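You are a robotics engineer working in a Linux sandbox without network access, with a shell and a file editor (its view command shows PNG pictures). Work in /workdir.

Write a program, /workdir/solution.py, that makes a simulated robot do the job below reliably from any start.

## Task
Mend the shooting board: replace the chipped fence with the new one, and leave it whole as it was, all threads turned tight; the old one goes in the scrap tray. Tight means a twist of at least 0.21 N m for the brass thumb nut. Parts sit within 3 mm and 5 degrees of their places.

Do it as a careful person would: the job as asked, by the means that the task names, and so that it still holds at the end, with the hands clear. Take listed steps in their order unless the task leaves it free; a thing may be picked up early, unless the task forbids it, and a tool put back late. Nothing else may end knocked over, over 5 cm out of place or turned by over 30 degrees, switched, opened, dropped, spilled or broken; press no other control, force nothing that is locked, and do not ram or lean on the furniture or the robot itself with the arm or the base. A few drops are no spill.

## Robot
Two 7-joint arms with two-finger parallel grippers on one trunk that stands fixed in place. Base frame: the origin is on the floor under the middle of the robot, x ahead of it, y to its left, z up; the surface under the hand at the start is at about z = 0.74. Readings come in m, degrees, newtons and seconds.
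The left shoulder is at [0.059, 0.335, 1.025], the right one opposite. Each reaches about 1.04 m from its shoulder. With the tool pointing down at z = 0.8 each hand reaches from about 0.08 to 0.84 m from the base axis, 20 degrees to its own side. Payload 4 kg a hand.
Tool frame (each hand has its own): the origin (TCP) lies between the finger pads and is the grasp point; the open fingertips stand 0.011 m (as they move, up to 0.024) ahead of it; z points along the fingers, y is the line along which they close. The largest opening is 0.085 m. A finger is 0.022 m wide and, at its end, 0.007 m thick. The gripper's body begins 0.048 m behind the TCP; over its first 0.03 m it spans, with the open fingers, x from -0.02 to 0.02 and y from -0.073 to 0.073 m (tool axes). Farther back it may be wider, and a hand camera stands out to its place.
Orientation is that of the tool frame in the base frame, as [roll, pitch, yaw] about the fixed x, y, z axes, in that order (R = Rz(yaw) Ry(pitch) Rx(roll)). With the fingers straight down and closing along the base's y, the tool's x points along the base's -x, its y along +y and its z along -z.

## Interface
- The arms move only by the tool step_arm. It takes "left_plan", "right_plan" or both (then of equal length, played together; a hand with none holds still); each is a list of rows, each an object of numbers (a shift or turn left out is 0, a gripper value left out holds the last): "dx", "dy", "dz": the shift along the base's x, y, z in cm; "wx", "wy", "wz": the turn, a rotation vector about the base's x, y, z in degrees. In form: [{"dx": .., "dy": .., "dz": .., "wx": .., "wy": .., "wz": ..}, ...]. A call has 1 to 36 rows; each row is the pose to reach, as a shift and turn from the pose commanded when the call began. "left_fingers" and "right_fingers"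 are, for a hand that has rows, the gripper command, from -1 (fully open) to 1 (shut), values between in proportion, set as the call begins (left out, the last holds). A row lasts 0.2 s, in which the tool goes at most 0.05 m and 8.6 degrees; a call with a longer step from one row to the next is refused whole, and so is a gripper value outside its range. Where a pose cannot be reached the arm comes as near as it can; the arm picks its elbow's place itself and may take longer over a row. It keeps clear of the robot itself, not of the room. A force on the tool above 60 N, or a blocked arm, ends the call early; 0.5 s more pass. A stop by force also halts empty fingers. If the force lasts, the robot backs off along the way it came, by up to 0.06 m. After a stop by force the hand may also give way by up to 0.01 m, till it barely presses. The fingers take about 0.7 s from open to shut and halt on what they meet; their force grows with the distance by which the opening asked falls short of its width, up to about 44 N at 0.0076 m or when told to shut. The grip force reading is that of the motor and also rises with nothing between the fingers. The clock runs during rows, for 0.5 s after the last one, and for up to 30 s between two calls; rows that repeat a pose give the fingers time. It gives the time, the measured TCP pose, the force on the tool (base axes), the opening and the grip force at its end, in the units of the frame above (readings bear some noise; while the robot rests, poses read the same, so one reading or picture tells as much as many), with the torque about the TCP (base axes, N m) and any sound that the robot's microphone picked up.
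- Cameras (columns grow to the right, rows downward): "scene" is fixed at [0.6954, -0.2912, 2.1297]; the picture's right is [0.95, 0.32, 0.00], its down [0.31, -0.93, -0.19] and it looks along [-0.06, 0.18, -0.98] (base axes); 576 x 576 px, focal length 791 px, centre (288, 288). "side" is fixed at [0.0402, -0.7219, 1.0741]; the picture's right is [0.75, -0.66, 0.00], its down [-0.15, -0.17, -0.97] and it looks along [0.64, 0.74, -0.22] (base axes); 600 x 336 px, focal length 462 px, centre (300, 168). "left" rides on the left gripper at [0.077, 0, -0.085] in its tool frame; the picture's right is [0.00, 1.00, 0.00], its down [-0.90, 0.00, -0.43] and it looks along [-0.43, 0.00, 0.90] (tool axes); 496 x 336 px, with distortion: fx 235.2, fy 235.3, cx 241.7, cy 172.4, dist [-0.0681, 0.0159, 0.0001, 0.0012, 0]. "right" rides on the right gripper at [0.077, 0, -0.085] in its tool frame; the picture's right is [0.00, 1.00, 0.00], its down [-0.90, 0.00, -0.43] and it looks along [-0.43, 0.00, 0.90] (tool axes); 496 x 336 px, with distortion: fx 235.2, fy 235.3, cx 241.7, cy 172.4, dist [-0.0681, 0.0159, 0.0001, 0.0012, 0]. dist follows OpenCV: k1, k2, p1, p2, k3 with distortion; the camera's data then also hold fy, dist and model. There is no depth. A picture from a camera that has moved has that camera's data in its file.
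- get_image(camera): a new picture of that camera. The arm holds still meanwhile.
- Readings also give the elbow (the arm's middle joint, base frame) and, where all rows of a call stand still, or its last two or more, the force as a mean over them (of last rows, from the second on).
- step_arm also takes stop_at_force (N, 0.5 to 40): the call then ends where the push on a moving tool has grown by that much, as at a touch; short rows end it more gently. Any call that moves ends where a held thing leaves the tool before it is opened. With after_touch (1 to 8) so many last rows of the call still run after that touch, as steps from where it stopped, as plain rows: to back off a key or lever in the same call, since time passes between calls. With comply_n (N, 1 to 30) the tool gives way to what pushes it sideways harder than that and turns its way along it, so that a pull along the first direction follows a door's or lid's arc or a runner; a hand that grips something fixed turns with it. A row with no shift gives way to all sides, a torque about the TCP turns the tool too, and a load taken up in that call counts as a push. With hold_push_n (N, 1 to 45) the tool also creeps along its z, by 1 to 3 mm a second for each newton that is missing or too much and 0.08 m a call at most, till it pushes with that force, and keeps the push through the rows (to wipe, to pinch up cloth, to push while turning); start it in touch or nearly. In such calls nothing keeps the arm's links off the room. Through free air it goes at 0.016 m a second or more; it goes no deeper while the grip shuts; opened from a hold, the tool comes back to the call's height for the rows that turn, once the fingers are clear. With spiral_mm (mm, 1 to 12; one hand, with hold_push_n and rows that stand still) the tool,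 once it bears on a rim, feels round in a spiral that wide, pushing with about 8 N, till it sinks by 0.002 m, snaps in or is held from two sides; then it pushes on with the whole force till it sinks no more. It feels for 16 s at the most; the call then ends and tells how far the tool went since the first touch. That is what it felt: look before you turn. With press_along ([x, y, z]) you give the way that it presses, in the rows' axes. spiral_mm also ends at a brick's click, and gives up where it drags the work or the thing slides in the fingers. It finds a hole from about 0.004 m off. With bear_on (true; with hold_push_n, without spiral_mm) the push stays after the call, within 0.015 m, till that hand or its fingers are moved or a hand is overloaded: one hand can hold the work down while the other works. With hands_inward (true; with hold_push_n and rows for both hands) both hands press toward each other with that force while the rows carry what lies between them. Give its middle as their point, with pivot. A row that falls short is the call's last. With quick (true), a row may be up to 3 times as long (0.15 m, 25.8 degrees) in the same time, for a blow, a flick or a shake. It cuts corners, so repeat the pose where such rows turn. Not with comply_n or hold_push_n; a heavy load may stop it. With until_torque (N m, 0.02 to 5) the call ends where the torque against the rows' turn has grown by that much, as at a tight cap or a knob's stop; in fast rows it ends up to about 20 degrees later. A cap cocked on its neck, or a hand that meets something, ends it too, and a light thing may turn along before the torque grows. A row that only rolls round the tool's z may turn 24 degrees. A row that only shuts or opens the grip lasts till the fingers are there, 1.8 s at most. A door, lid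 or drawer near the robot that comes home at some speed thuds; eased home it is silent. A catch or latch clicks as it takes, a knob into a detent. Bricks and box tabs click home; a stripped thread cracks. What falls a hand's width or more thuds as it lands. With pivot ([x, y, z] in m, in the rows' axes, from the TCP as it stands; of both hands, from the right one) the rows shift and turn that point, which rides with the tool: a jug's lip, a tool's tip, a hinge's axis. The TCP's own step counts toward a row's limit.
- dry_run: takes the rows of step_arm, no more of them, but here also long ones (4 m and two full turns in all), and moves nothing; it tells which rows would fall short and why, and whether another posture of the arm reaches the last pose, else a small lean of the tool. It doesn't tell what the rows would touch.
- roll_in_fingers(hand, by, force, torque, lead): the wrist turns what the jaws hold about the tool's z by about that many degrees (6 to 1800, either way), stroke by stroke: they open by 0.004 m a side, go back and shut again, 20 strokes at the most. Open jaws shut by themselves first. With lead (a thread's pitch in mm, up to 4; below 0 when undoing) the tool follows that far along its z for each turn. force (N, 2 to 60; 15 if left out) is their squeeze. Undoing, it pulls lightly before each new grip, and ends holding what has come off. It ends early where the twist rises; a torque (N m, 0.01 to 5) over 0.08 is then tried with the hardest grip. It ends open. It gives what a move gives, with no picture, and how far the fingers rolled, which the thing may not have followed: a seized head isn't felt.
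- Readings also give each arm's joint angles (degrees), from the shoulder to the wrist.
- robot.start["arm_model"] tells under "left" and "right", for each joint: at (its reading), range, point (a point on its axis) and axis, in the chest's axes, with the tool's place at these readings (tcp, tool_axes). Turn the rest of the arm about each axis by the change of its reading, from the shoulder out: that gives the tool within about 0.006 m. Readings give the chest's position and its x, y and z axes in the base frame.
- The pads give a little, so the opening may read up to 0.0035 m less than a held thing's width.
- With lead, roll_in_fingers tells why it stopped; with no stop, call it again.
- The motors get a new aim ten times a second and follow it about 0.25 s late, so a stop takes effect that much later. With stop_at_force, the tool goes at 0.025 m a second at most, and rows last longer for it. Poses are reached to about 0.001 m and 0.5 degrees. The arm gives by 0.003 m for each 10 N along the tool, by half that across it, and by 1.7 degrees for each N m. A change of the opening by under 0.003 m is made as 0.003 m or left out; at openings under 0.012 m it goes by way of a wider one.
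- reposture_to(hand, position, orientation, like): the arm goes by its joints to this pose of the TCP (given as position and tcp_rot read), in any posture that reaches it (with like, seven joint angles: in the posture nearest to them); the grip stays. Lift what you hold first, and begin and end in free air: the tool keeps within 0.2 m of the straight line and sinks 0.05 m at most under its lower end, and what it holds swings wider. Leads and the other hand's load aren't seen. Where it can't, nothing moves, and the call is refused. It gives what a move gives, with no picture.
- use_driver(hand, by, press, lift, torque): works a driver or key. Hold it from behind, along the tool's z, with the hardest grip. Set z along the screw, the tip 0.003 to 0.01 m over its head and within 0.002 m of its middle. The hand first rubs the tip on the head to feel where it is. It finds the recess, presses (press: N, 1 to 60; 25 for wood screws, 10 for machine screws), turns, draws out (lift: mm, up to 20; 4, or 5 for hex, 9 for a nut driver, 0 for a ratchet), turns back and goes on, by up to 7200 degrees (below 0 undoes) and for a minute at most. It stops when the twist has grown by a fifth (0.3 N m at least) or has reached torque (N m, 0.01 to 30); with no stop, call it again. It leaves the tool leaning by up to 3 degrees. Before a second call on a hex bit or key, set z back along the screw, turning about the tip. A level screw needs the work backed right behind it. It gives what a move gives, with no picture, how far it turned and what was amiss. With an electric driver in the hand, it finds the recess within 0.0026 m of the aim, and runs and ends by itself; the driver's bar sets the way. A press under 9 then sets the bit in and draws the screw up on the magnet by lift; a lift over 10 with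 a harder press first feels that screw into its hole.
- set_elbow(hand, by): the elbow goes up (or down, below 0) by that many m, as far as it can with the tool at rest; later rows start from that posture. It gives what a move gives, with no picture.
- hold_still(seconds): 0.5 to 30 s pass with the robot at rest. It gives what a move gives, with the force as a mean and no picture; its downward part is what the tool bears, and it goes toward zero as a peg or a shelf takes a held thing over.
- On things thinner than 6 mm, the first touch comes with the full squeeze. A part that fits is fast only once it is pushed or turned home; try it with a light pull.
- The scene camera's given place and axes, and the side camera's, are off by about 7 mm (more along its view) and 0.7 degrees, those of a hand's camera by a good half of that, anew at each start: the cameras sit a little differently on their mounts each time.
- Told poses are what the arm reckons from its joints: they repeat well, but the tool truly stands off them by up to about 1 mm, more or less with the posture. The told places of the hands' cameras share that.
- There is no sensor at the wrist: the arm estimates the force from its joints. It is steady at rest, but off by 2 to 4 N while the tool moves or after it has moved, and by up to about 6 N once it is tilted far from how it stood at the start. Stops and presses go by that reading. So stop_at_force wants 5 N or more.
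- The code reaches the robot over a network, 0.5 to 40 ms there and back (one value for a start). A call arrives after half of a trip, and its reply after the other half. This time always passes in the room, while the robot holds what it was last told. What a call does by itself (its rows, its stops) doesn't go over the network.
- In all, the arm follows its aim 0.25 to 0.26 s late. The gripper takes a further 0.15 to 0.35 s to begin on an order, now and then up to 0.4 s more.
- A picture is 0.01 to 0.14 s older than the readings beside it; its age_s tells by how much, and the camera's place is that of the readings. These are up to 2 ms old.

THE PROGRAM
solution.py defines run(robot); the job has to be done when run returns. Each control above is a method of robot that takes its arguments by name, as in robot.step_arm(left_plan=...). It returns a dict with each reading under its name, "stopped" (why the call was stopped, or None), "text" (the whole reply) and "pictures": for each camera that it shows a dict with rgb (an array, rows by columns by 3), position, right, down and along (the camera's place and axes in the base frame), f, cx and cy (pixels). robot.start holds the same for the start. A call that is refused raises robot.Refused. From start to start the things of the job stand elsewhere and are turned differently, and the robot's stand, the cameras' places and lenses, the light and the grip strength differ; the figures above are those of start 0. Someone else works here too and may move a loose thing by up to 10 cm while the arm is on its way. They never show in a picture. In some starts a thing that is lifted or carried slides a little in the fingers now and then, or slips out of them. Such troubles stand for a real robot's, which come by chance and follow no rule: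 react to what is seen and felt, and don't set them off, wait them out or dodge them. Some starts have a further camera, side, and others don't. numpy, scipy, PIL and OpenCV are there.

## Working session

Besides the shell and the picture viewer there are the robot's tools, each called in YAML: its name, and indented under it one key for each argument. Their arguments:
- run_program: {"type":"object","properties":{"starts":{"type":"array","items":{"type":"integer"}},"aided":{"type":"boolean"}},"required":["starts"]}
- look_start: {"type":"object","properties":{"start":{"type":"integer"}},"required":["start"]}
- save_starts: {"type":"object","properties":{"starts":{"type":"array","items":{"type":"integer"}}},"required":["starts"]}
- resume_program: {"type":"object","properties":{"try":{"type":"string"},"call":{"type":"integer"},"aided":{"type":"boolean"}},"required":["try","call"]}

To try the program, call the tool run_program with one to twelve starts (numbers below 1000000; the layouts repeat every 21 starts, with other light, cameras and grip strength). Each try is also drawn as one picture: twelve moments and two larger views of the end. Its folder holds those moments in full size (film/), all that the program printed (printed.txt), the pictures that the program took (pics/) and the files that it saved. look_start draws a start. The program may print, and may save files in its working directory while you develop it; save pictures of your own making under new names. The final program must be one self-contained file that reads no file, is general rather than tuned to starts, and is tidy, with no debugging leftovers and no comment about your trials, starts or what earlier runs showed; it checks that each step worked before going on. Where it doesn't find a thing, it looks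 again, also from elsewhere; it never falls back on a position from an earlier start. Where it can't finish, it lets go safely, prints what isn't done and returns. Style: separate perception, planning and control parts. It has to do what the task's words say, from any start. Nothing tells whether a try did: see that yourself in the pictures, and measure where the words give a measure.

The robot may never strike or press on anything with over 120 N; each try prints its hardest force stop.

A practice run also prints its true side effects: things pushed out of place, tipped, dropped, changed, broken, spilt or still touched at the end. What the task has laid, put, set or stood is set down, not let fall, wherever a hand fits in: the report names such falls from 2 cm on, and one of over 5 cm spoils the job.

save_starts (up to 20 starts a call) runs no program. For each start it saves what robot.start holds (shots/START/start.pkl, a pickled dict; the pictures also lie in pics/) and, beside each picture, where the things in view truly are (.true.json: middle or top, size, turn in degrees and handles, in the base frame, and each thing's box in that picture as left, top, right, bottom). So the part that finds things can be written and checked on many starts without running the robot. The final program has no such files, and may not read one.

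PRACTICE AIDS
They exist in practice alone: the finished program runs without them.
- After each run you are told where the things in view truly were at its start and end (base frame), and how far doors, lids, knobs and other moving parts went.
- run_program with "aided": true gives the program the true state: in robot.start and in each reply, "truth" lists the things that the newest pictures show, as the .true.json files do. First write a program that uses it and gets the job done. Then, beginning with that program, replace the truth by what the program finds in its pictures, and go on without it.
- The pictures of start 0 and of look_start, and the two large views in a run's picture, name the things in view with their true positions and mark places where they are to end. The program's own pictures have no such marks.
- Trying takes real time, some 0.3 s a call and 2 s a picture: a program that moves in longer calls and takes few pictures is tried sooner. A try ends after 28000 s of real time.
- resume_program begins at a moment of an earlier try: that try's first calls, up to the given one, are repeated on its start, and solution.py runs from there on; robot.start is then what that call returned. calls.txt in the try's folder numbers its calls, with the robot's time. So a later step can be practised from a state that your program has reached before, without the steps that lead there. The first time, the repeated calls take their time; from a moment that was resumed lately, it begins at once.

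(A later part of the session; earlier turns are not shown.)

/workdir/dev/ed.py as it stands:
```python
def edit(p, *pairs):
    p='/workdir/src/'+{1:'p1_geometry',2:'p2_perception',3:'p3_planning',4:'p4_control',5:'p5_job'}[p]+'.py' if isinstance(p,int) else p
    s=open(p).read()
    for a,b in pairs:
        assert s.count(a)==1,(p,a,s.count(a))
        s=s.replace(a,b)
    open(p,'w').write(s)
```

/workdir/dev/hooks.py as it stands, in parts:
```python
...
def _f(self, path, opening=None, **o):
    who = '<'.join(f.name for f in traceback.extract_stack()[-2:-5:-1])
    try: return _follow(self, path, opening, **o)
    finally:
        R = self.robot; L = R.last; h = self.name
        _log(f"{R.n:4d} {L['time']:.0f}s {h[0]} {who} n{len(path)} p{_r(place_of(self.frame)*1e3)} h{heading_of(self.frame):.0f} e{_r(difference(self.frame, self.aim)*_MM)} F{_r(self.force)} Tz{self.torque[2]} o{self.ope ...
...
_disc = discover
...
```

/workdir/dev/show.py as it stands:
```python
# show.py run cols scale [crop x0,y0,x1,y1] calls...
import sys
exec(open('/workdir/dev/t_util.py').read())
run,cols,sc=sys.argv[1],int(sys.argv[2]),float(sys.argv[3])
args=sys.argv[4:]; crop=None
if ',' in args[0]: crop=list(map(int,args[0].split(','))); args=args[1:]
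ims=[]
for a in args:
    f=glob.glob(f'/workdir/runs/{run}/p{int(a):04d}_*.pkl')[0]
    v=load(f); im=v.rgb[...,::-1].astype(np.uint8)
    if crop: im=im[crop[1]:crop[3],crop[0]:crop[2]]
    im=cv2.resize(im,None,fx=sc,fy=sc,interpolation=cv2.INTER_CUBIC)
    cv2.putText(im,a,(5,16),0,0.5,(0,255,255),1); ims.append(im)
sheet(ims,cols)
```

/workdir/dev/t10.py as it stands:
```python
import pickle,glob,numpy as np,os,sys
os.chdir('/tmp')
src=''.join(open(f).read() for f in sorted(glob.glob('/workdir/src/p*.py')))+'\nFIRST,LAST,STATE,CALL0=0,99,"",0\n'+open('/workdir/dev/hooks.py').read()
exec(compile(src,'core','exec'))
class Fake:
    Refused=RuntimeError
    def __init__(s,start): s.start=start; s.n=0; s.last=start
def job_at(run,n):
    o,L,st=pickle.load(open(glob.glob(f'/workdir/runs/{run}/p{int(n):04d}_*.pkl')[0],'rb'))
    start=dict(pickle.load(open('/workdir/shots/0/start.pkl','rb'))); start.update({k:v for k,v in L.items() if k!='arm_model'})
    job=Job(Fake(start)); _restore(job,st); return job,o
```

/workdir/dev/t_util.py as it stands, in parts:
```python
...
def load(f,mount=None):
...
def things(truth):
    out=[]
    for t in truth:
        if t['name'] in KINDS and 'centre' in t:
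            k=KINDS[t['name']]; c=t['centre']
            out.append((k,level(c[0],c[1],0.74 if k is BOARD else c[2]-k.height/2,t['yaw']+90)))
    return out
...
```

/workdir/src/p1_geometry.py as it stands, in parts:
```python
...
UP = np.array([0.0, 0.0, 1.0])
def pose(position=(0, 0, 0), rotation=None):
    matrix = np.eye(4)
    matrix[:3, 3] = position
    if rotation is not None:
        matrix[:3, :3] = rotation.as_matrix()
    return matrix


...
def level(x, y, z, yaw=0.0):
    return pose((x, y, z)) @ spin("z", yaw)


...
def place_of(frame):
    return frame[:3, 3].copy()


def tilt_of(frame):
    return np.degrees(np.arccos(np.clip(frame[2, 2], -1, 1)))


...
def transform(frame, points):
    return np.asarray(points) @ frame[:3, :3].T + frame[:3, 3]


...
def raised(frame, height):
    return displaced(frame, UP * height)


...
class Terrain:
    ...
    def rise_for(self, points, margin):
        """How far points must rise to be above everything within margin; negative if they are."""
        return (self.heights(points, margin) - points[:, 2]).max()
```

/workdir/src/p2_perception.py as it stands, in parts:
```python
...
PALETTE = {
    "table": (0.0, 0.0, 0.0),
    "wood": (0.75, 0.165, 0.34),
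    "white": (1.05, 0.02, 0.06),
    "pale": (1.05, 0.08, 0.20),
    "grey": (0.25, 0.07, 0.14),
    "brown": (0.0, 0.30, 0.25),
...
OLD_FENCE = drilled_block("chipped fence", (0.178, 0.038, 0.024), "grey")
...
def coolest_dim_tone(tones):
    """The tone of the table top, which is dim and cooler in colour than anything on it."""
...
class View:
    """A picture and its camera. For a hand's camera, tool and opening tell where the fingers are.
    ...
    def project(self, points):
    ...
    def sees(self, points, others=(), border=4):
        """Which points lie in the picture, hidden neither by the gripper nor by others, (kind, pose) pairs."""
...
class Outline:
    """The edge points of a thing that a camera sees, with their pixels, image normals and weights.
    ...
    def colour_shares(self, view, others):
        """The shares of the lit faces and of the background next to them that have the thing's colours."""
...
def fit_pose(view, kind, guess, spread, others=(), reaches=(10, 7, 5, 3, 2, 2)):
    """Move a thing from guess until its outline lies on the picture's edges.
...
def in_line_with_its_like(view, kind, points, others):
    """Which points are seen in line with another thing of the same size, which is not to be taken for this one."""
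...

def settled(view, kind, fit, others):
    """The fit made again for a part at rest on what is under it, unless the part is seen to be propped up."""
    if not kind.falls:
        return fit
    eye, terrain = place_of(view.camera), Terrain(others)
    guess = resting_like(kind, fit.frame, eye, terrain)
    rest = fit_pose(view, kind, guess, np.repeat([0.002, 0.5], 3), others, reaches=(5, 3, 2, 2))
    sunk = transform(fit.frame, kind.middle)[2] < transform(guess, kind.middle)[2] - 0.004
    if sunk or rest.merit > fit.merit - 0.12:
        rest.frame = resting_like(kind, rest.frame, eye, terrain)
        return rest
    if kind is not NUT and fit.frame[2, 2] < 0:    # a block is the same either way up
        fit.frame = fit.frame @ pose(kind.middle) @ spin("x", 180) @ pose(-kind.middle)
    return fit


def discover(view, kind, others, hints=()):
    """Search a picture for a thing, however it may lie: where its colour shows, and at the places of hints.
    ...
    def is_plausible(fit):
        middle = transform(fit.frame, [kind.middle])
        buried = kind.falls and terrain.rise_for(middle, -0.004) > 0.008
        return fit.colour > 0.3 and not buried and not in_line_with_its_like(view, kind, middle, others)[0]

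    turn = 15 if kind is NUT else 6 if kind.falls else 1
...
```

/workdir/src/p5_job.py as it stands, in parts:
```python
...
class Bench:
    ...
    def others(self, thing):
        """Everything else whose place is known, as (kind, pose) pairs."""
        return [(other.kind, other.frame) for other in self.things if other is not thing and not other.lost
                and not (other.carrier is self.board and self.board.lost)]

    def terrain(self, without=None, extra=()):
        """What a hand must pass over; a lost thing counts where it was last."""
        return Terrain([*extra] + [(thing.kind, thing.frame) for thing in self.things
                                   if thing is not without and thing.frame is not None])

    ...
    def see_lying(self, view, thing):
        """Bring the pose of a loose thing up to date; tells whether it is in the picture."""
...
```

```bash
cd /workdir; python3 dev/show.py 044_start146 3 1 226 228 230; grep -n "" runs/044_start146/log.txt | tail -60 | cut -c1-220
```

```text
300: 236 PIC left new[748,-388,752]/-145/0 bar[720,-201,779]/-90/0 nut[682,-66,780]/-37/0 nut[752,-66,780]/22/0 chi[721,5,784]/-90/0 board[690,-65,781]/-90/0 tray[695,197,756]/-90/0
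301:       fit is_seen_at chipped fence s0.12 c0.01/0.00 m[720.2,-135.7,784.4] y-0.1 t0 d[-0.3,-0.5,0.4,0.1,0.0,-0.3]
302:       fit see_lying chipped fence s0.95 c0.62/0.18 m[721.1,4.2,784.1] y0.1 t0 d[0.0,-0.1,0.1,-0.0,0.1,-0.0]
303:       fit settled chipped fence s0.95 c0.62/0.18 m[721.1,4.2,784.1] y0.1 t0 d[0.0,-0.0,0.1,-0.0,0.1,0.0]
304:       fit settled chipped fence s0.17 c0.62/0.44 m[685.7,2.9,792.3] y0.3 t90 d[-0.6,-1.0,1.3,0.0,-0.0,0.2]
305:       discover chipped fence s0.92 c0.65/0.02 m[711.9,3.7,830.8] y0.1 t89 2.4s
306:!!!! Trouble('the chipped fence does not stay in one place')
307: 237 481s l travel<park<recover n16 p[383.6,335.2,1035.1] h0 e[-0.5,-0.3,-0.4,0.1,0.1,0.2] F[0.7,0.3,-1.1] Tz-0.04 o85.1/0 q[-3,14,-3,93,1,86,0]  
308: 238 482s r travel<park<recover n2 p[384.0,-334.1,1035.3] h0 e[-0.1,-0.1,-0.2,-0.1,-0.3,0.0] F[0.5,0.2,-0.5] Tz-0.15 o85.1/0 q[0,14,0,93,0,86,0]  
309:==== lay the chipped fence in the scrap tray at call 238 t=482 real=468
310: 239 483s r travel<park<scrap n2 p[384.0,-334.1,1035.3] h0 e[-0.1,-0.1,-0.2,-0.1,-0.3,0.0] F[0.6,0.2,-0.6] Tz-0.14 o85.1/0 q[0,14,0,93,0,86,0]  
311: 240 486s l travel<find<scrap n11 p[696.2,196.3,892.0] h0 e[1.0,0.3,0.0,0.0,-0.1,0.1] F[-0.5,-0.4,0.2] Tz-0.03 o85.1/0 q[10,54,-4,47,3,77,-13]  
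312: 241 PIC left new[748,-388,752]/-145/0 bar[720,-201,779]/-90/0 nut[682,-66,780]/-37/0 nut[752,-66,780]/22/0 chi[721,5,784]/-90/0 tray[695,197,756]/-90/0 board[690,-65,781]/-90/0
313:       fit see_lying scrap tray s0.96 c0.82/0.00 m[695.2,196.3,756.3] y0.2 t0 d[-0.1,0.4,0.3,0.1,0.2,0.1]
314: 242 488s l travel<find<scrap n6 p[702.2,2.8,901.2] h0 e[0.2,-0.9,0.1,-0.1,-0.1,0.1] F[0.8,-0.7,-0.6] Tz0.07 o64.4/0 q[28,61,-1,32,5,79,-29]  
315: 243 PIC left new[748,-388,752]/-145/0 bar[720,-201,779]/-90/0 nut[682,-66,780]/-37/0 nut[752,-66,780]/22/0 chi[721,5,784]/-90/0 board[690,-65,781]/-90/0 tray[695,197,756]/-90/0
316:       fit is_seen_at chipped fence s0.06 c0.00/0.01 m[720.1,-136.3,784.8] y-0.2 t0 d[-0.4,-1.1,0.8,0.0,-0.3,-0.4]
317:       fit see_lying chipped fence s0.73 c0.75/0.02 m[709.0,3.4,847.5] y0.1 t89 d[-2.9,-0.4,16.6,-0.0,-0.5,0.0]
318:       fit settled chipped fence s0.16 c0.70/0.48 m[683.7,2.5,791.0] y0.3 t90 d[0.7,-1.3,0.0,0.0,-0.0,0.2]
319:       fit settled chipped fence s0.95 c0.99/0.02 m[721.4,4.3,784.5] y0.2 t0 d[0.0,-0.0,0.5,0.0,0.2,-0.0]
320:       discover chipped fence s0.95 c0.99/0.02 m[721.2,4.3,784.0] y0.2 t0 0.7s
321: 244 489s l travel<find<scrap n3 p[710.9,4.3,853.8] h0 e[-0.4,0.0,-0.5,-0.0,0.1,0.0] F[0.4,-0.6,-0.3] Tz-0.01 o64.4/0 q[27,64,-1,34,5,74,-29]  
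322: 245 PIC left new[748,-388,752]/-145/0 bar[720,-201,779]/-90/0 nut[682,-66,780]/-37/0 nut[752,-66,780]/22/0 chi[721,5,784]/-90/0 board[690,-65,781]/-90/0 tray[695,197,756]/-90/0
323:       fit is_seen_at chipped fence s0.18 c0.00/0.00 m[719.9,-135.4,784.0] y-0.2 t0 d[-0.5,-0.2,0.0,0.1,-0.2,-0.4]
324:       fit see_lying chipped fence s0.93 c0.64/0.15 m[721.3,4.3,783.9] y0.2 t0 d[0.0,0.0,-0.1,0.0,0.2,-0.0]
325:       fit settled chipped fence s0.93 c0.64/0.15 m[721.3,4.3,783.9] y0.2 t0 d[-0.1,0.0,-0.1,0.0,0.2,0.0]
326:       fit settled chipped fence s0.18 c0.62/0.46 m[685.8,3.0,791.4] y0.2 t90 d[-0.4,-1.0,0.4,0.0,0.0,0.1]
327:       discover chipped fence s0.91 c0.67/0.02 m[711.9,4.0,830.9] y0.1 t90 2.5s
328: 246 493s l travel<find<scrap n3 p[701.9,4.4,901.8] h0 e[-0.1,0.5,0.6,-0.2,-0.3,0.0] F[1.2,-1.5,0.3] Tz0.0 o64.4/0 q[28,60,-1,33,5,78,-29]  
329: 247 PIC left new[748,-388,752]/-145/0 bar[720,-201,779]/-90/0 nut[682,-66,780]/-37/0 nut[752,-66,780]/22/0 chi[721,5,784]/-90/0 board[690,-65,781]/-90/0 tray[695,197,756]/-90/0
330:       fit is_seen_at chipped fence s0.18 c0.02/0.01 m[720.7,-136.1,783.7] y-0.2 t0 d[0.3,-1.0,-0.3,0.0,-0.4,-0.3]
331:       fit see_lying chipped fence s0.69 c0.73/0.02 m[708.3,4.0,848.1] y0.1 t90 d[-3.6,0.0,17.2,-0.0,-0.5,-0.0]
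332:       fit settled chipped fence s0.16 c0.70/0.52 m[683.4,2.6,790.3] y-0.0 t90 d[1.5,-1.3,-0.7,0.0,-0.0,-0.1]
333:       fit settled chipped fence s0.93 c0.97/0.05 m[721.0,4.2,784.2] y0.1 t0 d[-0.0,0.0,0.2,-0.0,0.2,-0.0]
334:       discover chipped fence s0.93 c0.97/0.05 m[721.0,4.2,784.0] y0.1 t0 0.7s
335: 248 495s l travel<find<scrap n3 p[710.8,3.9,854.6] h0 e[-0.3,-0.3,0.3,0.0,-0.0,0.1] F[1.6,0.1,-0.7] Tz-0.04 o64.4/0 q[27,64,-1,34,5,74,-29]  
336: 249 PIC left new[748,-388,752]/-145/0 bar[720,-201,779]/-90/0 nut[682,-66,780]/-37/0 nut[752,-66,780]/22/0 chi[721,5,784]/-90/0 board[690,-65,781]/-90/0 tray[695,197,756]/-90/0
337:       fit is_seen_at chipped fence s0.15 c0.01/0.00 m[720.0,-135.7,783.2] y-0.2 t0 d[-0.5,-0.5,-0.8,0.2,-0.2,-0.4]
338:       fit see_lying chipped fence s0.93 c0.63/0.18 m[721.1,4.1,784.2] y0.1 t0 d[0.1,-0.1,0.2,-0.0,0.2,0.0]
339:       fit settled chipped fence s0.93 c0.63/0.18 m[721.1,4.1,784.2] y0.1 t0 d[0.0,-0.0,0.2,-0.0,0.2,0.0]
340:       fit settled chipped fence s0.25 c0.58/0.45 m[685.5,2.4,791.0] y0.3 t90 d[-0.2,-1.3,-0.0,0.0,0.0,0.1]
341:       discover chipped fence s0.91 c0.65/0.02 m[711.7,3.5,831.5] y0.1 t89 2.3s
342: 250 499s l travel<find<scrap n3 p[701.8,4.1,901.7] h0 e[-0.0,0.6,-0.1,-0.0,0.1,0.1] F[0.8,-0.4,-0.2] Tz0.0 o64.4/0 q[28,61,-1,32,4,79,-29]  
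343: 251 PIC left new[748,-388,752]/-145/0 bar[720,-201,779]/-90/0 nut[682,-66,780]/-37/0 nut[752,-66,780]/22/0 chi[721,5,784]/-90/0 board[690,-65,781]/-90/0 tray[695,197,756]/-90/0
344:       fit is_seen_at chipped fence s0.21 c0.02/0.01 m[720.0,-137.5,784.6] y0.1 t0 d[-0.5,-2.3,0.6,0.0,-0.1,-0.1]
345:       fit see_lying chipped fence s0.67 c0.73/0.02 m[708.7,3.8,847.8] y0.1 t89 d[-3.0,0.3,16.2,-0.0,-0.6,-0.0]
346:       fit settled chipped fence s0.18 c0.69/0.50 m[682.0,2.8,791.4] y-0.1 t90 d[-0.3,-1.1,0.4,0.0,0.0,-0.2]
347:       fit settled chipped fence s0.93 c0.98/0.01 m[721.1,4.4,784.4] y0.1 t0 d[0.0,-0.0,0.4,0.0,0.2,-0.0]
348:       discover chipped fence s0.93 c0.98/0.01 m[721.0,4.4,784.0] y0.1 t0 0.7s
349: 252 501s l travel<find<scrap n3 p[711.5,4.4,853.4] h0 e[0.3,0.0,-0.9,-0.0,0.1,0.1] F[0.7,-0.6,0.1] Tz-0.01 o64.4/0 q[27,64,-1,34,4,74,-29]  
350: 253 PIC left new[748,-388,752]/-145/0 bar[720,-201,779]/-90/0 nut[682,-66,780]/-37/0 nut[752,-66,780]/22/0 chi[721,5,784]/-90/0 board[690,-65,781]/-90/0 tray[695,197,756]/-90/0
351:       fit is_seen_at chipped fence s0.07 c0.01/0.00 m[720.4,-135.0,783.8] y0.1 t0 d[-0.1,0.2,-0.2,0.0,-0.1,-0.0]
352:       fit see_lying chipped fence s0.93 c0.61/0.18 m[721.4,4.0,784.3] y0.1 t0 d[0.3,-0.4,0.3,0.0,0.1,0.1]
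353:       fit settled chipped fence s0.93 c0.61/0.16 m[721.4,4.0,784.3] y0.1 t0 d[0.1,-0.0,0.3,0.0,0.1,-0.0]
354:       fit settled chipped fence s0.25 c0.54/0.52 m[686.0,2.6,791.1] y0.4 t90 d[-0.3,-1.0,0.1,0.0,-0.0,0.3]
355:       discover chipped fence s0.95 c0.64/0.02 m[712.2,3.6,831.0] y0.1 t90 2.6s
356:!!!! Trouble('the chipped fence does not stay in one place')
357:==== other at call 253 t=501 real=489
358: 254 507s l travel<park<recover n16 p[383.4,335.3,1036.0] h-0 e[-0.7,-0.2,0.5,-0.1,0.1,-0.2] F[0.8,-0.7,-0.8] Tz-0.08 o85.1/0 q[-2,14,-2,93,0,87,0]  
359: 255 508s r travel<park<recover n2 p[384.3,-334.3,1035.5] h-0 e[0.2,-0.3,0.0,0.1,0.2,-0.0] F[-0.4,-0.5,0.0] Tz-0.1 o85.1/0 q[0,14,0,93,0,87,1]  
```

View /workdir/out/a.png

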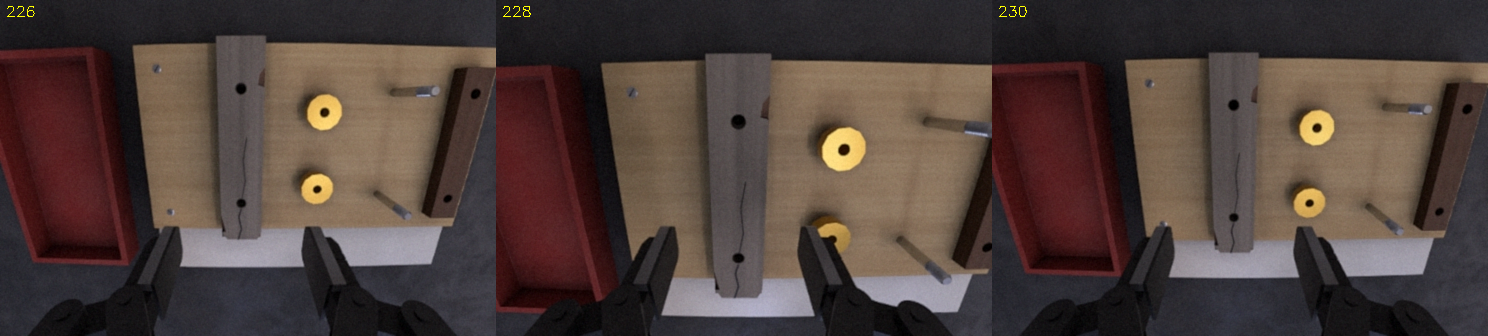

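```bash
cd /workdir; cat > dev/t47.py <<'EOF'
exec(open('/workdir/dev/t10.py').read())
np.set_printoptions(precision=3,suppress=True)
tiles=[]
for n in (226,228,230):
    job,o=job_at('044_start146',n); h=job.left.hand
    print('table_tone of hand',h.table_tone)
    pic=o['pictures']['left']
    view=View(pic,h.mount,h.frame,h.opening,h.table_tone)
    smooth=cv2.GaussianBlur(view.rgb,(0,0),1.0)+4
    tones=np.log(np.dstack([smooth.mean(axis=2),smooth[...,0]/smooth[...,1],smooth[...,1]/smooth[...,2]]))
    print(n,view.table_tone,coolest_dim_tone(tones))
    fr=level(0.721,0.004,0.772,0)
    for x in (-0.07,-0.03,0.0,0.03,0.07):
        p=np.rint(view.project(transform(fr,[[x,0.01,0.024]]))[0]).astype(int)
        print('   ',x,p,(tones[p[1]-3:p[1]+4,p[0]-3:p[0]+4].mean(axis=(0,1))-view.table_tone))
    im=pic['rgb'][...,::-1].copy(); im[view.masks['grey']]=(0,255,0); tiles.append(im)
cv2.imwrite('/workdir/out/a.png',np.hstack(tiles))
EOF
python3 dev/t47.py; grep -n "table_tone" src/p4_control.py
```

```text
table_tone of hand None
226 [ 3.943  0.022 -0.12 ] [ 3.943  0.022 -0.12 ]
    -0.07 [231 222] [0.623 0.07  0.114]
    -0.03 [230 183] [0.508 0.066 0.12 ]
    0.0 [230 150] [0.492 0.068 0.121]
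    0.03 [229 114] [0.501 0.069 0.124]
    0.07 [229  62] [0.543 0.076 0.124]
table_tone of hand None
228 [ 3.771  0.039 -0.094] [ 3.771  0.039 -0.094]
    -0.07 [230 279] [0.791 0.045 0.076]
    -0.03 [229 235] [0.697 0.05  0.083]
    0.0 [228 196] [0.629 0.054 0.084]
    0.03 [227 153] [0.659 0.045 0.097]
    0.07 [226  88] [0.694 0.056 0.096]
table_tone of hand None
230 [ 3.863  0.024 -0.114] [ 3.863  0.024 -0.114]
    -0.07 [231 235] [0.669 0.07  0.105]
    -0.03 [231 197] [0.578 0.059 0.116]
    0.0 [230 165] [0.541 0.063 0.115]
    0.03 [230 130] [0.535 0.063 0.12 ]
    0.07 [229  79] [0.573 0.065 0.129]
30:        self.mount, self.calibrated, self.table_tone = np.eye(4), False, None
43:        view = View(picture, self.mount, self.frame, self.opening, self.table_tone)
44:        self.table_tone = view.table_tone
```

View /workdir/out/a.png

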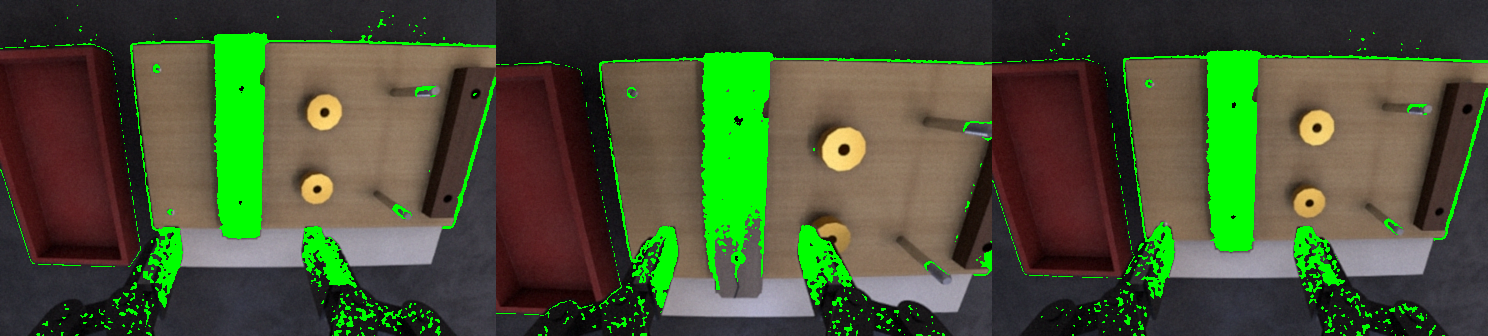

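```bash
cd /workdir; python3 - <<'EOF'
import glob,re,collections,numpy as np
D=collections.defaultdict(list)
for f in glob.glob('runs/0[234]*/log.txt'):
    for l in open(f):
        m=re.match(r'\s+fit (\w+) ([a-z ]+) s([\d.]+) c([\d.]+)/([\d.]+)',l)
        if m and float(m[3])>0.85: D[(m[2],m[1])].append((float(m[4]),float(m[5]),f.split('/')[1]))
for k,v in sorted(D.items()):
    c=np.array([x[0] for x in v]); s=np.array([x[1] for x in v])
    print(k,len(v),'c pct',np.percentile(c,[0,1,5,50]).round(2),'spill',np.percentile(s,[50,95,99,100]).round(2), sorted(set(x[2] for x in v if x[0]<0.7))[:6])
EOF
cat dev/colstat.py | head -40; du -sh runs; df -h /workdir | tail -1
```

```text
('chipped fence', 'is_seen_at') 7 c pct [0.99 0.99 0.99 0.99] spill [0.05 0.13 0.13 0.13] []
('chipped fence', 'see_load') 595 c pct [0.05 0.19 0.27 0.99] spill [0.06 0.2  0.29 0.43] ['020_start14', '020_start15', '020_start6', '020_start9', '021_start15', '021_start6']
('chipped fence', 'see_lying') 722 c pct [0.   0.03 0.49 0.97] spill [0.01 0.18 0.23 0.33] ['020_start12', '020_start14', '020_start16', '020_start17', '020_start19', '020_start6']
('chipped fence', 'settled') 406 c pct [0.   0.06 0.53 0.97] spill [0.01 0.16 0.23 0.33] ['032_start62', '032_start67', '032_start69', '032_start71', '032_start73', '033_start75']
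('clamping bar', 'is_seen_at') 135 c pct [0.86 0.88 0.96 1.  ] spill [0.   0.09 0.24 0.43] []
('clamping bar', 'is_seen_in_place') 82 c pct [0.88 0.89 0.93 1.  ] spill [0.   0.09 0.15 0.16] []
('clamping bar', 'see_load') 841 c pct [0.48 0.5  0.69 0.97] spill [0.   0.18 0.26 0.35] ['020_start6', '021_start16', '021_start19', '021_start6', '022_start26', '024_start40']
('clamping bar', 'see_lying') 345 c pct [0.87 0.88 0.93 1.  ] spill [0.   0.03 0.16 0.37] []
('clamping bar', 'settled') 232 c pct [0.83 0.87 0.92 1.  ] spill [0.   0.04 0.13 0.21] []
('new fence', 'is_seen_at') 87 c pct [0.98 0.99 0.99 1.  ] spill [0.01 0.12 0.18 0.21] []
('new fence', 'is_seen_in_place') 48 c pct [0.97 0.98 0.99 1.  ] spill [0.02 0.13 0.16 0.17] []
('new fence', 'see_load') 651 c pct [0.56 0.76 0.81 0.9 ] spill [0.   0.1  0.21 0.24] ['024_start36', '024_start39', '025_start44', '032_start70']
('new fence', 'see_lying') 206 c pct [0.97 0.99 1.   1.  ] spill [0.   0.01 0.02 0.02] []
('new fence', 'settled') 219 c pct [0.97 0.99 1.   1.  ] spill [0.   0.   0.02 0.02] []
('scrap tray', 'is_seen_at') 5 c pct [0.88 0.88 0.88 0.94] spill [0. 0. 0. 0.] []
('scrap tray', 'is_seen_in_place') 2 c pct [0.89 0.89 0.89 0.92] spill [0. 0. 0. 0.] []
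('scrap tray', 'see_lying') 212 c pct [0.77 0.79 0.8  0.85] spill [0.   0.   0.03 0.04] []
('shooting board', 'see_board') 3228 c pct [0.6  0.9  0.97 1.  ] spill [0.   0.   0.   0.02] ['022_start31', '024_start35']
('thumb nut', 'is_seen_at') 172 c pct [0.92 1.   1.   1.  ] spill [0.   0.   0.   0.25] []
('thumb nut', 'is_seen_in_place') 90 c pct [0.96 1.   1.   1.  ] spill [0.   0.   0.01 0.06] []
('thumb nut', 'see_load') 2147 c pct [0.   0.69 1.   1.  ] spill [0.   0.   0.73 1.  ] ['024_start35', '024_start36', '024_start37', '025_start44', '025_start45', '025_start48']
('thumb nut', 'see_lying') 917 c pct [0.   0.62 0.86 1.  ] spill [0.   0.   0.11 0.41] ['020_start15', '020_start19', '024_start35', '025_start45', '025_start49', '026_start55']
('thumb nut', 'settled') 653 c pct [0.   0.6  0.76 1.  ] spill [0.   0.   0.06 0.17] ['032_start62', '032_start66', '032_start67', '032_start71', '032_start73', '034_start93']
import pickle,json,glob,numpy as np,cv2
from scipy.spatial.transform import Rotation as Rot
def proj(pic,X):
    R=np.array([pic['right'],pic['down'],pic['along']]); c=(X-np.array(pic['position']))@R.T
    x=c[:,:2]/c[:,2:]
    if 'dist' in pic:
        k1,k2,p1,p2,k3=pic['dist']; r=(x**2).sum(1,keepdims=True); x=x*(1+k1*r+k2*r*r)
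    return x*pic['f']+[pic['cx'],pic['cy']]
res={}
for s in range(40):
    st=pickle.load(open(f'shots/{s}/start.pkl','rb'))
    T={}
    for f in glob.glob(f'shots/{s}/pics/*.true.json'):
        for t in json.load(open(f))['things']:
            if 'centre' in t: T[t['name']]=t
    b=np.array(T['shooting board']['centre']); b[2]=0
    nf=T['new fence']
    pts=dict(wood=b+[[0.03,0.08,0.772],[0.05,0.03,0.772],[0.0,0.1,0.772]],strip=b+[[-0.09,0.08,0.758],[-0.09,0,0.758],[-0.09,-0.1,0.758]],
      tray=b+[[0.005,0.262,0.746],[0.05,0.262,0.746],[-0.04,0.262,0.746]],bar=b+[[0.03,-0.07,0.81],[0.04,-0.07,0.81],[0.02,-0.07,0.81]],
      new=np.array(nf['centre'])+[[0,0,0.012],[0.005,0,0.012],[0,0.005,0.012]],table=b+[[-0.2,0.1,0.74],[-0.2,0,0.74],[-0.2,-0.1,0.74]],
      nut=b+[[-0.01,-0.07,0.827],[-0.03,-0.07,0.827],[-0.02,-0.06,0.827],[-0.02,-0.08,0.827]],old=b+[[-0.052,-0.07,0.796],[-0.052,-0.065,0.796],[0.112,-0.07,0.796]])
    for c in('left','right','scene'):
        pic=st['pictures'][c]; im=cv2.blur(pic['rgb'].astype(np.float32),(3,3))+4
        F=np.dstack([np.log(im.mean(2)),np.log(im[...,0]/im[...,1]),np.log(im[...,1]/im[...,2])])
        L=F[...,0]; m=(L>np.log(35))&(L<np.log(110))
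        ref=np.median(F[m],axis=0)
        res.setdefault((c!='scene','ref'),[]).append(ref)
        for k,P in pts.items():
            u=np.round(proj(pic,P)).astype(int)
            if (u<0).any() or (u[:,0]>=im.shape[1]).any() or (u[:,1]>=(im.shape[0] if c=='scene' else 200)).any(): continue
            res.setdefault((c!='scene',k),[]).append(np.median(F[u[:,1],u[:,0]],axis=0)-ref)
for k in sorted(res):
    a=np.array(res[k]); print(k,len(a),*[np.round(np.percentile(a[:,i],[5,25,50,75,95]),2) for i in range(3)])
10G	runs
/dev/vda        252G   12G   70G  15% /
```

```bash
cd /workdir; cat > dev/t48.py <<'EOF'
# collect tones of every surface class relative to the estimated table tone, over logged pictures
exec(open('/workdir/dev/t10.py').read())
import re,collections
np.set_printoptions(precision=3,suppress=True)
out=[]
runs=sorted(glob.glob('/workdir/runs/0[34]*/log.txt'))
for f in runs:
    run=f.split('/')[-2]
    if run<'032': continue
    tone={}
    for p in sorted(glob.glob(f'/workdir/runs/{run}/p0*_*.pkl')):
        n=int(os.path.basename(p)[1:5]); cam=p.split('_')[-1][:-4]
        if cam=='scene': continue
        o,L,st=pickle.load(open(p,'rb'))
        rgb=o['pictures'][cam]['rgb'].astype(np.float32)
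        smooth=cv2.GaussianBlur(rgb,(0,0),1.0)+4
        tones=np.log(np.dstack([smooth.mean(axis=2),smooth[...,0]/smooth[...,1],smooth[...,1]/smooth[...,2]]))
        t=coolest_dim_tone(tones)
        if cam in tone and (t-tone[cam])[1:].sum()>0.06: t=tone[cam]
        tone[cam]=t
        T={x['name']:x for x in o.get('truth',[]) if 'centre' in x}
        ch=next((v for k,v in T.items() if k.startswith('chip')),None)
        if ch is None or ch['tilt']>3: continue
        job,o=job_at(run,n); h=getattr(job,cam).hand
        view=View.__new__(View); pic=o['pictures'][cam]
        view.rgb=rgb; view.told=pose(pic['position']); view.told[:3,:3]=Rotation.from_matrix(np.column_stack([pic['right'],pic['down'],pic['along']])).as_matrix()
        view.camera=view.told@h.mount; view.focal=np.array([pic['f'],pic.get('fy',pic['f'])]); view.centre=np.array([pic['cx'],pic['cy']])-0.5; view.distortion=pic['dist']; view.tool=h.frame; view.opening=h.opening
        b=job.bench
        if b.old.fitted and b.bar.fitted: continue
        fr=level(*ch['centre'],ch['yaw']+90)
        pts=transform(fr,[[x,y,0.012] for x in (-0.075,-0.03,0,0.03,0.075) for y in (-0.009,0.009)])
        ok=view.sees(pts,[(t_.kind,t_.frame) for t_ in b.things[3:] if not t_.lost and t_.frame is not None],border=6)
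        for q in np.rint(view.project(pts[ok])).astype(int):
            out.append((run,n,cam,b.old.carrier is h,*t,*(np.median(tones[q[1]-2:q[1]+3,q[0]-2:q[0]+3].reshape(-1,3),axis=0)-t)))
pickle.dump(out,open('/workdir/out/grey.pkl','wb'))
a=np.array([x[7:] for x in out]); print(len(a)); print(np.percentile(a,[0.5,1,5,25,50,75,95,99,99.5],axis=0))
EOF
time python3 dev/t48.py
```

```text
11591
[[-0.305  0.025  0.052]
 [-0.215  0.033  0.061]
 [-0.027  0.049  0.083]
 [ 0.355  0.067  0.108]
 [ 0.575  0.075  0.12 ]
 [ 0.7    0.083  0.132]
 [ 0.807  0.099  0.151]
 [ 0.872  0.228  0.173]
 [ 0.899  0.266  0.19 ]]
real	1m2.243s
user	0m49.916s
sys	0m4.976s
```

```bash
cd /workdir; cat > dev/t49.py <<'EOF'
# colour/spill of the fences at their true pose for some palettes
exec(open('/workdir/dev/t10.py').read())
np.set_printoptions(precision=2,suppress=True)
PAL=[(0.25,0.07,0.14),(0.4,0.075,0.125),(0.5,0.075,0.125)]
res={}
for f in sorted(glob.glob('/workdir/runs/0[34]*/log.txt')):
    run=f.split('/')[-2]
    if run<'032': continue
    tone={}
    for p in sorted(glob.glob(f'/workdir/runs/{run}/p0*_*.pkl')):
        n=int(os.path.basename(p)[1:5]); cam=p.split('_')[-1][:-4]
        if cam=='scene': continue
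        job,o=job_at(run,n); h=getattr(job,cam).hand; b=job.bench
        rgb=o['pictures'][cam]['rgb'].astype(np.float32)
        smooth=cv2.GaussianBlur(rgb,(0,0),1.0)+4
        tones=np.log(np.dstack([smooth.mean(axis=2),smooth[...,0]/smooth[...,1],smooth[...,1]/smooth[...,2]]))
        t=coolest_dim_tone(tones); prev=tone.get(cam)
        if prev is not None and (t-prev)[1:].sum()>0.06: t=prev
        tone[cam]=t
        T={x['name']:x for x in o.get('truth',[]) if 'centre' in x}
        todo=[]
        for thing,key in ((b.old,'chip'),(b.new,'new')):
            ch=next((v for k,v in T.items() if k.startswith(key)),None)
            if ch is None or ch['tilt']>3 or thing.fitted or thing.frame is None or thing.lost: continue
            if np.linalg.norm(place_of(h.frame)[:2]-ch['centre'][:2])>0.05: continue
            todo.append((thing,key,raised(level(*ch['centre'],ch['yaw']+90*0),-0.012)))
        if not todo: continue
        for i,pal in enumerate(PAL):
            PALETTE['grey']=pal
            view=View(o['pictures'][cam],h.mount,h.frame,h.opening,prev)
            for thing,key,fr in todo:
                if i==0:
                    fit=fit_pose(view,thing.kind,thing.frame,(0.002,0.002,0.002,0.5,0.5,1),b.others(thing),reaches=(5,3,2,2)); thing._f=fit
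                if thing._f.support<0.8: continue
                c,s=Outline(view,thing.kind,thing._f.frame,b.others(thing)).colour_shares(view,b.others(thing))
                res.setdefault((key,thing.carrier is h,i),[]).append((c,s,run,n))
for k in sorted(res):
    v=res[k]; c=np.array([x[0] for x in v]); s=np.array([x[1] for x in v])
    print(k,len(v),'c',np.percentile(c,[0,1,5,25,50]),'spill',np.percentile(s,[50,75,95,99,100]),[(x[2],x[3]) for x in sorted(v)[:3]])
EOF
time python3 dev/t49.py
```

```text
('chip', False, 0) 356 c [0.   0.04 0.55 0.88 0.97] spill [0.   0.02 0.15 0.23 0.33] [('032_start73', 241), ('032_start71', 192), ('034_start93', 238)]
('chip', False, 1) 356 c [0.1  0.46 0.78 0.97 0.99] spill [0.01 0.02 0.1  0.19 0.32] [('032_start73', 241), ('032_start71', 192), ('041_start93', 265)]
('chip', False, 2) 356 c [0.35 0.6  0.86 0.98 0.99] spill [0.01 0.02 0.1  0.19 0.31] [('032_start73', 241), ('032_start71', 192), ('042_start93', 250)]
('chip', True, 0) 286 c [0.07 0.35 0.54 0.97 1.  ] spill [0.06 0.08 0.21 0.28 0.49] [('032_start73', 234), ('037_start135', 211), ('038_start135', 194)]
('chip', True, 1) 286 c [0.63 0.83 0.95 1.   1.  ] spill [0.06 0.08 0.19 0.25 0.41] [('032_start73', 234), ('034_start93', 229), ('042_start93', 243)]
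('chip', True, 2) 286 c [0.83 0.9  0.95 1.   1.  ] spill [0.06 0.08 0.18 0.25 0.33] [('034_start93', 231), ('034_start93', 229), ('034_start95', 171)]
('new', False, 0) 91 c [0.97 1.   1.   1.   1.  ] spill [0.   0.   0.   0.01 0.01] [('033_start75', 231), ('032_start62', 231), ('032_start64', 253)]
('new', False, 1) 91 c [0.97 1.   1.   1.   1.  ] spill [0.   0.   0.   0.01 0.01] [('033_start75', 231), ('032_start62', 231), ('032_start64', 253)]
('new', False, 2) 91 c [0.97 1.   1.   1.   1.  ] spill [0.   0.   0.   0.01 0.01] [('033_start75', 231), ('032_start62', 231), ('032_start64', 253)]
('new', True, 0) 338 c [0.51 0.76 0.82 0.87 0.91] spill [0.   0.02 0.13 0.22 0.24] [('032_start70', 223), ('032_start70', 227), ('034_start88', 270)]
('new', True, 1) 338 c [0.55 0.77 0.82 0.88 0.91] spill [0.   0.02 0.13 0.22 0.26] [('032_start70', 223), ('032_start70', 227), ('034_start93', 340)]
('new', True, 2) 338 c [0.57 0.75 0.8  0.88 0.91] spill [0.   0.02 0.13 0.23 0.26] [('032_start70', 223), ('032_start70', 227), ('034_start93', 340)]
real	5m5.750s
user	4m25.484s
sys	0m39.604s
```

```bash
cd /workdir; python3 - <<'EOF'
exec(open('/workdir/dev/ed.py').read())
edit(2,
('''def settled(view, kind, fit, others):
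''','''def hovers(kind, frame, terrain):
    """Whether nothing is near enough under a part to prop it up."""
    return terrain.rise_for(transform(frame, kind.shape.points), 0.004) < -0.012


def settled(view, kind, fit, others):
'''),
('''    if sunk or rest.merit > fit.merit - 0.12:
''','''    if sunk or hovers(kind, fit.frame, terrain) or rest.merit > fit.merit - 0.12:
'''),
('''        buried = kind.falls and terrain.rise_for(middle, -0.004) > 0.008
        return fit.colour > 0.3 and not buried and not in_line_with_its_like(view, kind, middle, others)[0]
''','''        if kind.falls and (terrain.rise_for(middle, -0.004) > 0.008 or hovers(kind, fit.frame, terrain)):
            return False
        return fit.colour > 0.3 and not in_line_with_its_like(view, kind, middle, others)[0]
'''))
EOF
cat > dev/t50.py <<'EOF'
exec(open('/workdir/dev/t10.py').read())
_LOG=sys.stdout
for pal in ((0.25,0.07,0.14),(0.5,0.075,0.125)):
  PALETTE['grey']=pal
  for n,cam in ((213,'right'),(226,'left'),(228,'left'),(230,'left')):
    job,o=job_at('044_start146',n); h=getattr(job,cam).hand; b=job.bench
    view=View(o['pictures'][cam],h.mount,h.frame,h.opening,h.table_tone)
    print('---',pal,n, place_of(b.old.frame).round(3), round(tilt_of(b.old.frame)))
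    print(b.see_lying(view,b.old), transform(b.old.frame,OLD_FENCE.middle).round(4), round(tilt_of(b.old.frame)))
    discover(view,OLD_FENCE,b.others(b.old))
EOF
python3 dev/t50.py
```

```text
--- (0.25, 0.07, 0.14) 213 [0.719 0.006 0.773] 0
       fit is_seen_at chipped fence s0.00 c0.12/0.00 m[718.8,-134.4,784.2] y-0.2 t0 d[-0.0,-0.8,-0.4,0.1,-0.1,-0.2]
       fit see_lying chipped fence s0.93 c0.53/0.08 m[719.4,6.0,784.5] y-0.1 t0 d[0.4,-0.3,-0.3,0.0,0.2,-0.1]
       fit settled chipped fence s0.93 c0.53/0.08 m[719.4,6.0,784.5] y-0.1 t0 d[-0.1,0.0,-0.3,0.0,0.2,-0.0]
       fit settled chipped fence s0.93 c0.53/0.08 m[719.4,6.0,784.5] y-0.1 t0 d[-0.1,-0.0,-0.3,0.0,0.2,0.0]
       discover chipped fence s0.93 c0.53/0.08 m[719.4,6.0,784.7] y-0.1 t0 2.2s
True [0.7194 0.006  0.7847] 0
       fit settled chipped fence s0.05 c0.52/0.18 m[712.5,6.0,784.0] y179.9 t0 d[-0.6,-2.3,-0.7,0.1,-0.0,1.2]
       discover chipped fence s0.59 c0.71/0.02 m[717.6,8.1,803.8] y178.6 t11 1.8s
--- (0.25, 0.07, 0.14) 226 [0.7   0.016 0.834] 90
       fit is_seen_at chipped fence s0.15 c0.00/0.01 m[720.7,-135.9,783.3] y-0.1 t0 d[0.3,-0.7,-0.7,0.0,-0.4,-0.3]
       fit see_lying chipped fence s0.12 c0.68/0.07 m[698.6,3.7,848.3] y0.1 t90 d[-1.4,-0.5,14.2,-0.0,-0.6,0.0]
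       fit settled chipped fence s0.13 c0.66/0.43 m[674.3,2.6,790.8] y0.0 t90 d[1.1,-1.5,-0.2,0.0,0.0,-0.1]
       fit settled chipped fence s0.95 c0.99/0.02 m[721.2,4.4,783.7] y0.1 t0 d[-0.1,-0.0,-0.3,0.0,0.1,-0.0]
       discover chipped fence s0.95 c0.99/0.02 m[721.2,4.4,784.0] y0.1 t0 0.6s
True [0.7212 0.0044 0.784 ] 0
       fit settled chipped fence s0.95 c0.99/0.02 m[721.2,4.4,783.7] y0.1 t0 d[-0.1,-0.0,-0.3,0.0,0.1,-0.0]
       discover chipped fence s0.95 c0.99/0.02 m[721.2,4.4,784.0] y0.1 t0 0.6s
--- (0.25, 0.07, 0.14) 228 [0.721 0.004 0.772] 0
       fit is_seen_at chipped fence s0.07 c0.01/0.00 m[720.4,-136.4,784.3] y0.3 t0 d[-0.1,-1.2,0.3,-0.0,0.2,0.2]
       fit see_lying chipped fence s0.95 c0.62/0.22 m[721.2,4.4,784.0] y0.2 t0 d[-0.1,-0.1,0.0,-0.0,0.3,0.0]
       fit settled chipped fence s0.95 c0.62/0.22 m[721.2,4.4,784.0] y0.2 t0 d[-0.1,-0.0,0.0,-0.0,0.3,0.0]
       fit settled chipped fence s0.95 c0.62/0.22 m[721.2,4.4,784.0] y0.2 t0 d[-0.1,0.0,0.0,-0.0,0.3,-0.0]
       discover chipped fence s0.95 c0.62/0.22 m[721.2,4.4,784.0] y0.2 t0 2.3s
True [0.7212 0.0044 0.784 ] 0
       fit settled chipped fence s0.21 c0.62/0.12 m[730.4,8.6,785.0] y176.3 t0 d[-0.7,-0.1,1.0,0.0,-0.0,0.0]
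       discover chipped fence s0.21 c0.62/0.12 m[730.1,8.7,784.0] y176.3 t0 1.9s
--- (0.25, 0.07, 0.14) 230 [0.712 0.016 0.831] 89
       fit is_seen_at chipped fence s0.14 c0.02/0.01 m[720.3,-135.9,783.9] y0.2 t0 d[-0.2,-0.7,-0.1,0.0,-0.1,0.0]
       fit see_lying chipped fence s0.71 c0.73/0.02 m[708.7,3.8,848.0] y0.1 t89 d[-3.4,-0.1,17.1,-0.0,-0.5,-0.1]
       fit settled chipped fence s0.12 c0.69/0.43 m[681.6,2.4,792.1] y0.3 t90 d[-0.6,-1.5,1.1,0.0,0.1,0.3]
       fit settled chipped fence s0.93 c0.98/0.06 m[721.1,4.3,784.4] y0.1 t0 d[0.1,-0.0,0.4,0.0,0.1,-0.0]
       discover chipped fence s0.93 c0.98/0.06 m[721.0,4.3,784.0] y0.1 t0 0.7s
True [0.721  0.0043 0.784 ] 0
       fit settled chipped fence s0.93 c0.98/0.06 m[721.1,4.3,784.4] y0.1 t0 d[0.1,-0.0,0.4,0.0,0.1,-0.0]
       discover chipped fence s0.93 c0.98/0.06 m[721.0,4.3,784.0] y0.1 t0 0.6s
--- (0.5, 0.075, 0.125) 213 [0.719 0.006 0.773] 0
       fit is_seen_at chipped fence s0.00 c0.12/0.00 m[718.8,-134.4,784.2] y-0.2 t0 d[-0.0,-0.8,-0.4,0.1,-0.1,-0.2]
       fit see_lying chipped fence s0.93 c0.78/0.05 m[719.4,6.0,784.5] y-0.1 t0 d[0.4,-0.3,-0.3,0.0,0.2,-0.1]
       fit settled chipped fence s0.93 c0.78/0.05 m[719.4,6.0,784.5] y-0.1 t0 d[-0.1,0.0,-0.3,0.0,0.2,-0.0]
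True [0.7194 0.006  0.7847] 0
       fit settled chipped fence s0.93 c0.78/0.05 m[719.4,6.0,784.5] y-0.1 t0 d[-0.1,-0.0,-0.3,0.0,0.2,0.0]
       discover chipped fence s0.93 c0.78/0.05 m[719.4,6.0,784.7] y-0.1 t0 1.9s
--- (0.5, 0.075, 0.125) 226 [0.7   0.016 0.834] 90
       fit is_seen_at chipped fence s0.15 c0.00/0.00 m[720.7,-135.9,783.3] y-0.1 t0 d[0.3,-0.7,-0.7,0.0,-0.4,-0.3]
       fit see_lying chipped fence s0.12 c0.69/0.09 m[698.6,3.7,848.3] y0.1 t90 d[-1.4,-0.5,14.2,-0.0,-0.6,0.0]
       fit settled chipped fence s0.13 c0.66/0.52 m[674.3,2.6,790.8] y0.0 t90 d[1.1,-1.5,-0.2,0.0,0.0,-0.1]
       fit settled chipped fence s0.95 c0.99/0.01 m[721.2,4.4,783.7] y0.1 t0 d[-0.1,-0.0,-0.3,0.0,0.1,-0.0]
       discover chipped fence s0.95 c0.99/0.01 m[721.2,4.4,784.0] y0.1 t0 0.7s
True [0.7212 0.0044 0.784 ] 0
       fit settled chipped fence s0.95 c0.99/0.01 m[721.2,4.4,783.7] y0.1 t0 d[-0.1,-0.0,-0.3,0.0,0.1,-0.0]
       discover chipped fence s0.95 c0.99/0.01 m[721.2,4.4,784.0] y0.1 t0 0.6s
--- (0.5, 0.075, 0.125) 228 [0.721 0.004 0.772] 0
       fit is_seen_at chipped fence s0.07 c0.01/0.00 m[720.4,-136.4,784.3] y0.3 t0 d[-0.1,-1.2,0.3,-0.0,0.2,0.2]
       fit see_lying chipped fence s0.95 c0.83/0.14 m[721.2,4.4,784.0] y0.2 t0 d[-0.1,-0.1,0.0,-0.0,0.3,0.0]
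       fit settled chipped fence s0.95 c0.83/0.14 m[721.2,4.4,784.0] y0.2 t0 d[-0.1,-0.0,0.0,-0.0,0.3,0.0]
True [0.7212 0.0044 0.784 ] 0
       fit settled chipped fence s0.95 c0.83/0.14 m[721.2,4.4,784.0] y0.2 t0 d[-0.1,0.0,0.0,-0.0,0.3,-0.0]
       discover chipped fence s0.95 c0.83/0.14 m[721.2,4.4,784.0] y0.2 t0 0.6s
--- (0.5, 0.075, 0.125) 230 [0.712 0.016 0.831] 89
       fit is_seen_at chipped fence s0.14 c0.02/0.01 m[720.3,-135.9,783.9] y0.2 t0 d[-0.2,-0.7,-0.1,0.0,-0.1,0.0]
       fit see_lying chipped fence s0.71 c0.73/0.03 m[708.7,3.8,848.0] y0.1 t89 d[-3.4,-0.1,17.1,-0.0,-0.5,-0.1]
       fit settled chipped fence s0.12 c0.69/0.50 m[681.6,2.4,792.1] y0.3 t90 d[-0.6,-1.5,1.1,0.0,0.1,0.3]
       fit settled chipped fence s0.93 c0.99/0.01 m[721.1,4.3,784.4] y0.1 t0 d[0.1,-0.0,0.4,0.0,0.1,-0.0]
       discover chipped fence s0.93 c0.99/0.01 m[721.0,4.3,784.0] y0.1 t0 0.6s
True [0.721  0.0043 0.784 ] 0
       fit settled chipped fence s0.93 c0.99/0.01 m[721.1,4.3,784.4] y0.1 t0 d[0.1,-0.0,0.4,0.0,0.1,-0.0]
       discover chipped fence s0.93 c0.99/0.01 m[721.0,4.3,784.0] y0.1 t0 0.6s
```

```bash
cd /workdir; python3 - <<'EOF'
exec(open('/workdir/dev/ed.py').read())
edit(2,('"grey": (0.25, 0.07, 0.14),','"grey": (0.5, 0.075, 0.125),'))
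EOF
cat > dev/t51.py <<'EOF'
# replay logged discover calls: t51.py SRC_DIR OUT
import sys,re
t10=open('/workdir/dev/t10.py').read().replace("/workdir/src/p*.py",sys.argv[1]+"/p*.py")
exec(t10)
out=[]
for f in sorted(glob.glob('/workdir/runs/0[34]*/log.txt')):
    run=f.split('/')[-2]
    if run<'031' or run.startswith('044'): continue
    n=None; seen=set()
    for l in open(f):
        m=re.match(r'\s*(\d+) PIC (\w+)',l)
        if m: n,cam=int(m[1]),m[2]
        m=re.match(r'\s+discover ([a-z ]+?) (s\d|none)',l)
        if not m or cam=='scene' or (n,m[1]) in seen or m[1] in('shooting board','scrap tray'): continue
        seen.add((n,m[1]))
        if m[1]=='new fence' and n<20 and hash(run)%1: continue
        try: job,o=job_at(run,n)
        except IndexError: continue
        h=getattr(job,cam).hand; b=job.bench
        cands=[t for t in b.things if t.kind.name==m[1]]
        if len(cands)>1:
            lost=[t for t in cands if t.lost]
            cands=lost or sorted([t for t in cands if not t.fitted] or cands,key=lambda t:np.linalg.norm(place_of(t.frame)[:2]-place_of(h.frame)[:2]))
        thing=cands[0]
        view=View(o['pictures'][cam],h.mount,h.frame,h.opening,None)
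        fit=_disc(view,thing.kind,b.others(thing),[] if thing.lost else [thing.frame])
        T=[x for x in o.get('truth',[]) if 'centre' in x and m[1].split()[-1] in x['name'] and (m[1].split()[-1]!='fence' or x['name'][:3]==m[1][:3])]
        err=None if fit.frame is None or not T else min((np.linalg.norm(transform(fit.frame,UP*thing.kind.height/2)-x['centre']),x['tilt']) for x in T)
        out.append((run,n,m[1],thing.lost,fit.support,fit.colour,fit.spill,fit.good,err,None if fit.frame is None else tilt_of(fit.frame)))
pickle.dump(out,open(sys.argv[2],'wb')); print(len(out))
EOF
grep -h "discover" runs/03[1-9]*/log.txt runs/04[0-3]*/log.txt | wc -l
(OMP_NUM_THREADS=1 python3 dev/t51.py /workdir/old/src_043 /workdir/out/d_old.pkl &  OMP_NUM_THREADS=1 python3 dev/t51.py /workdir/src /workdir/out/d_new.pkl; wait)
```

```text
781
Still running in the background as job /tmp/bash_jobs.1000/a2863a42c9ed (pid 14694).
```

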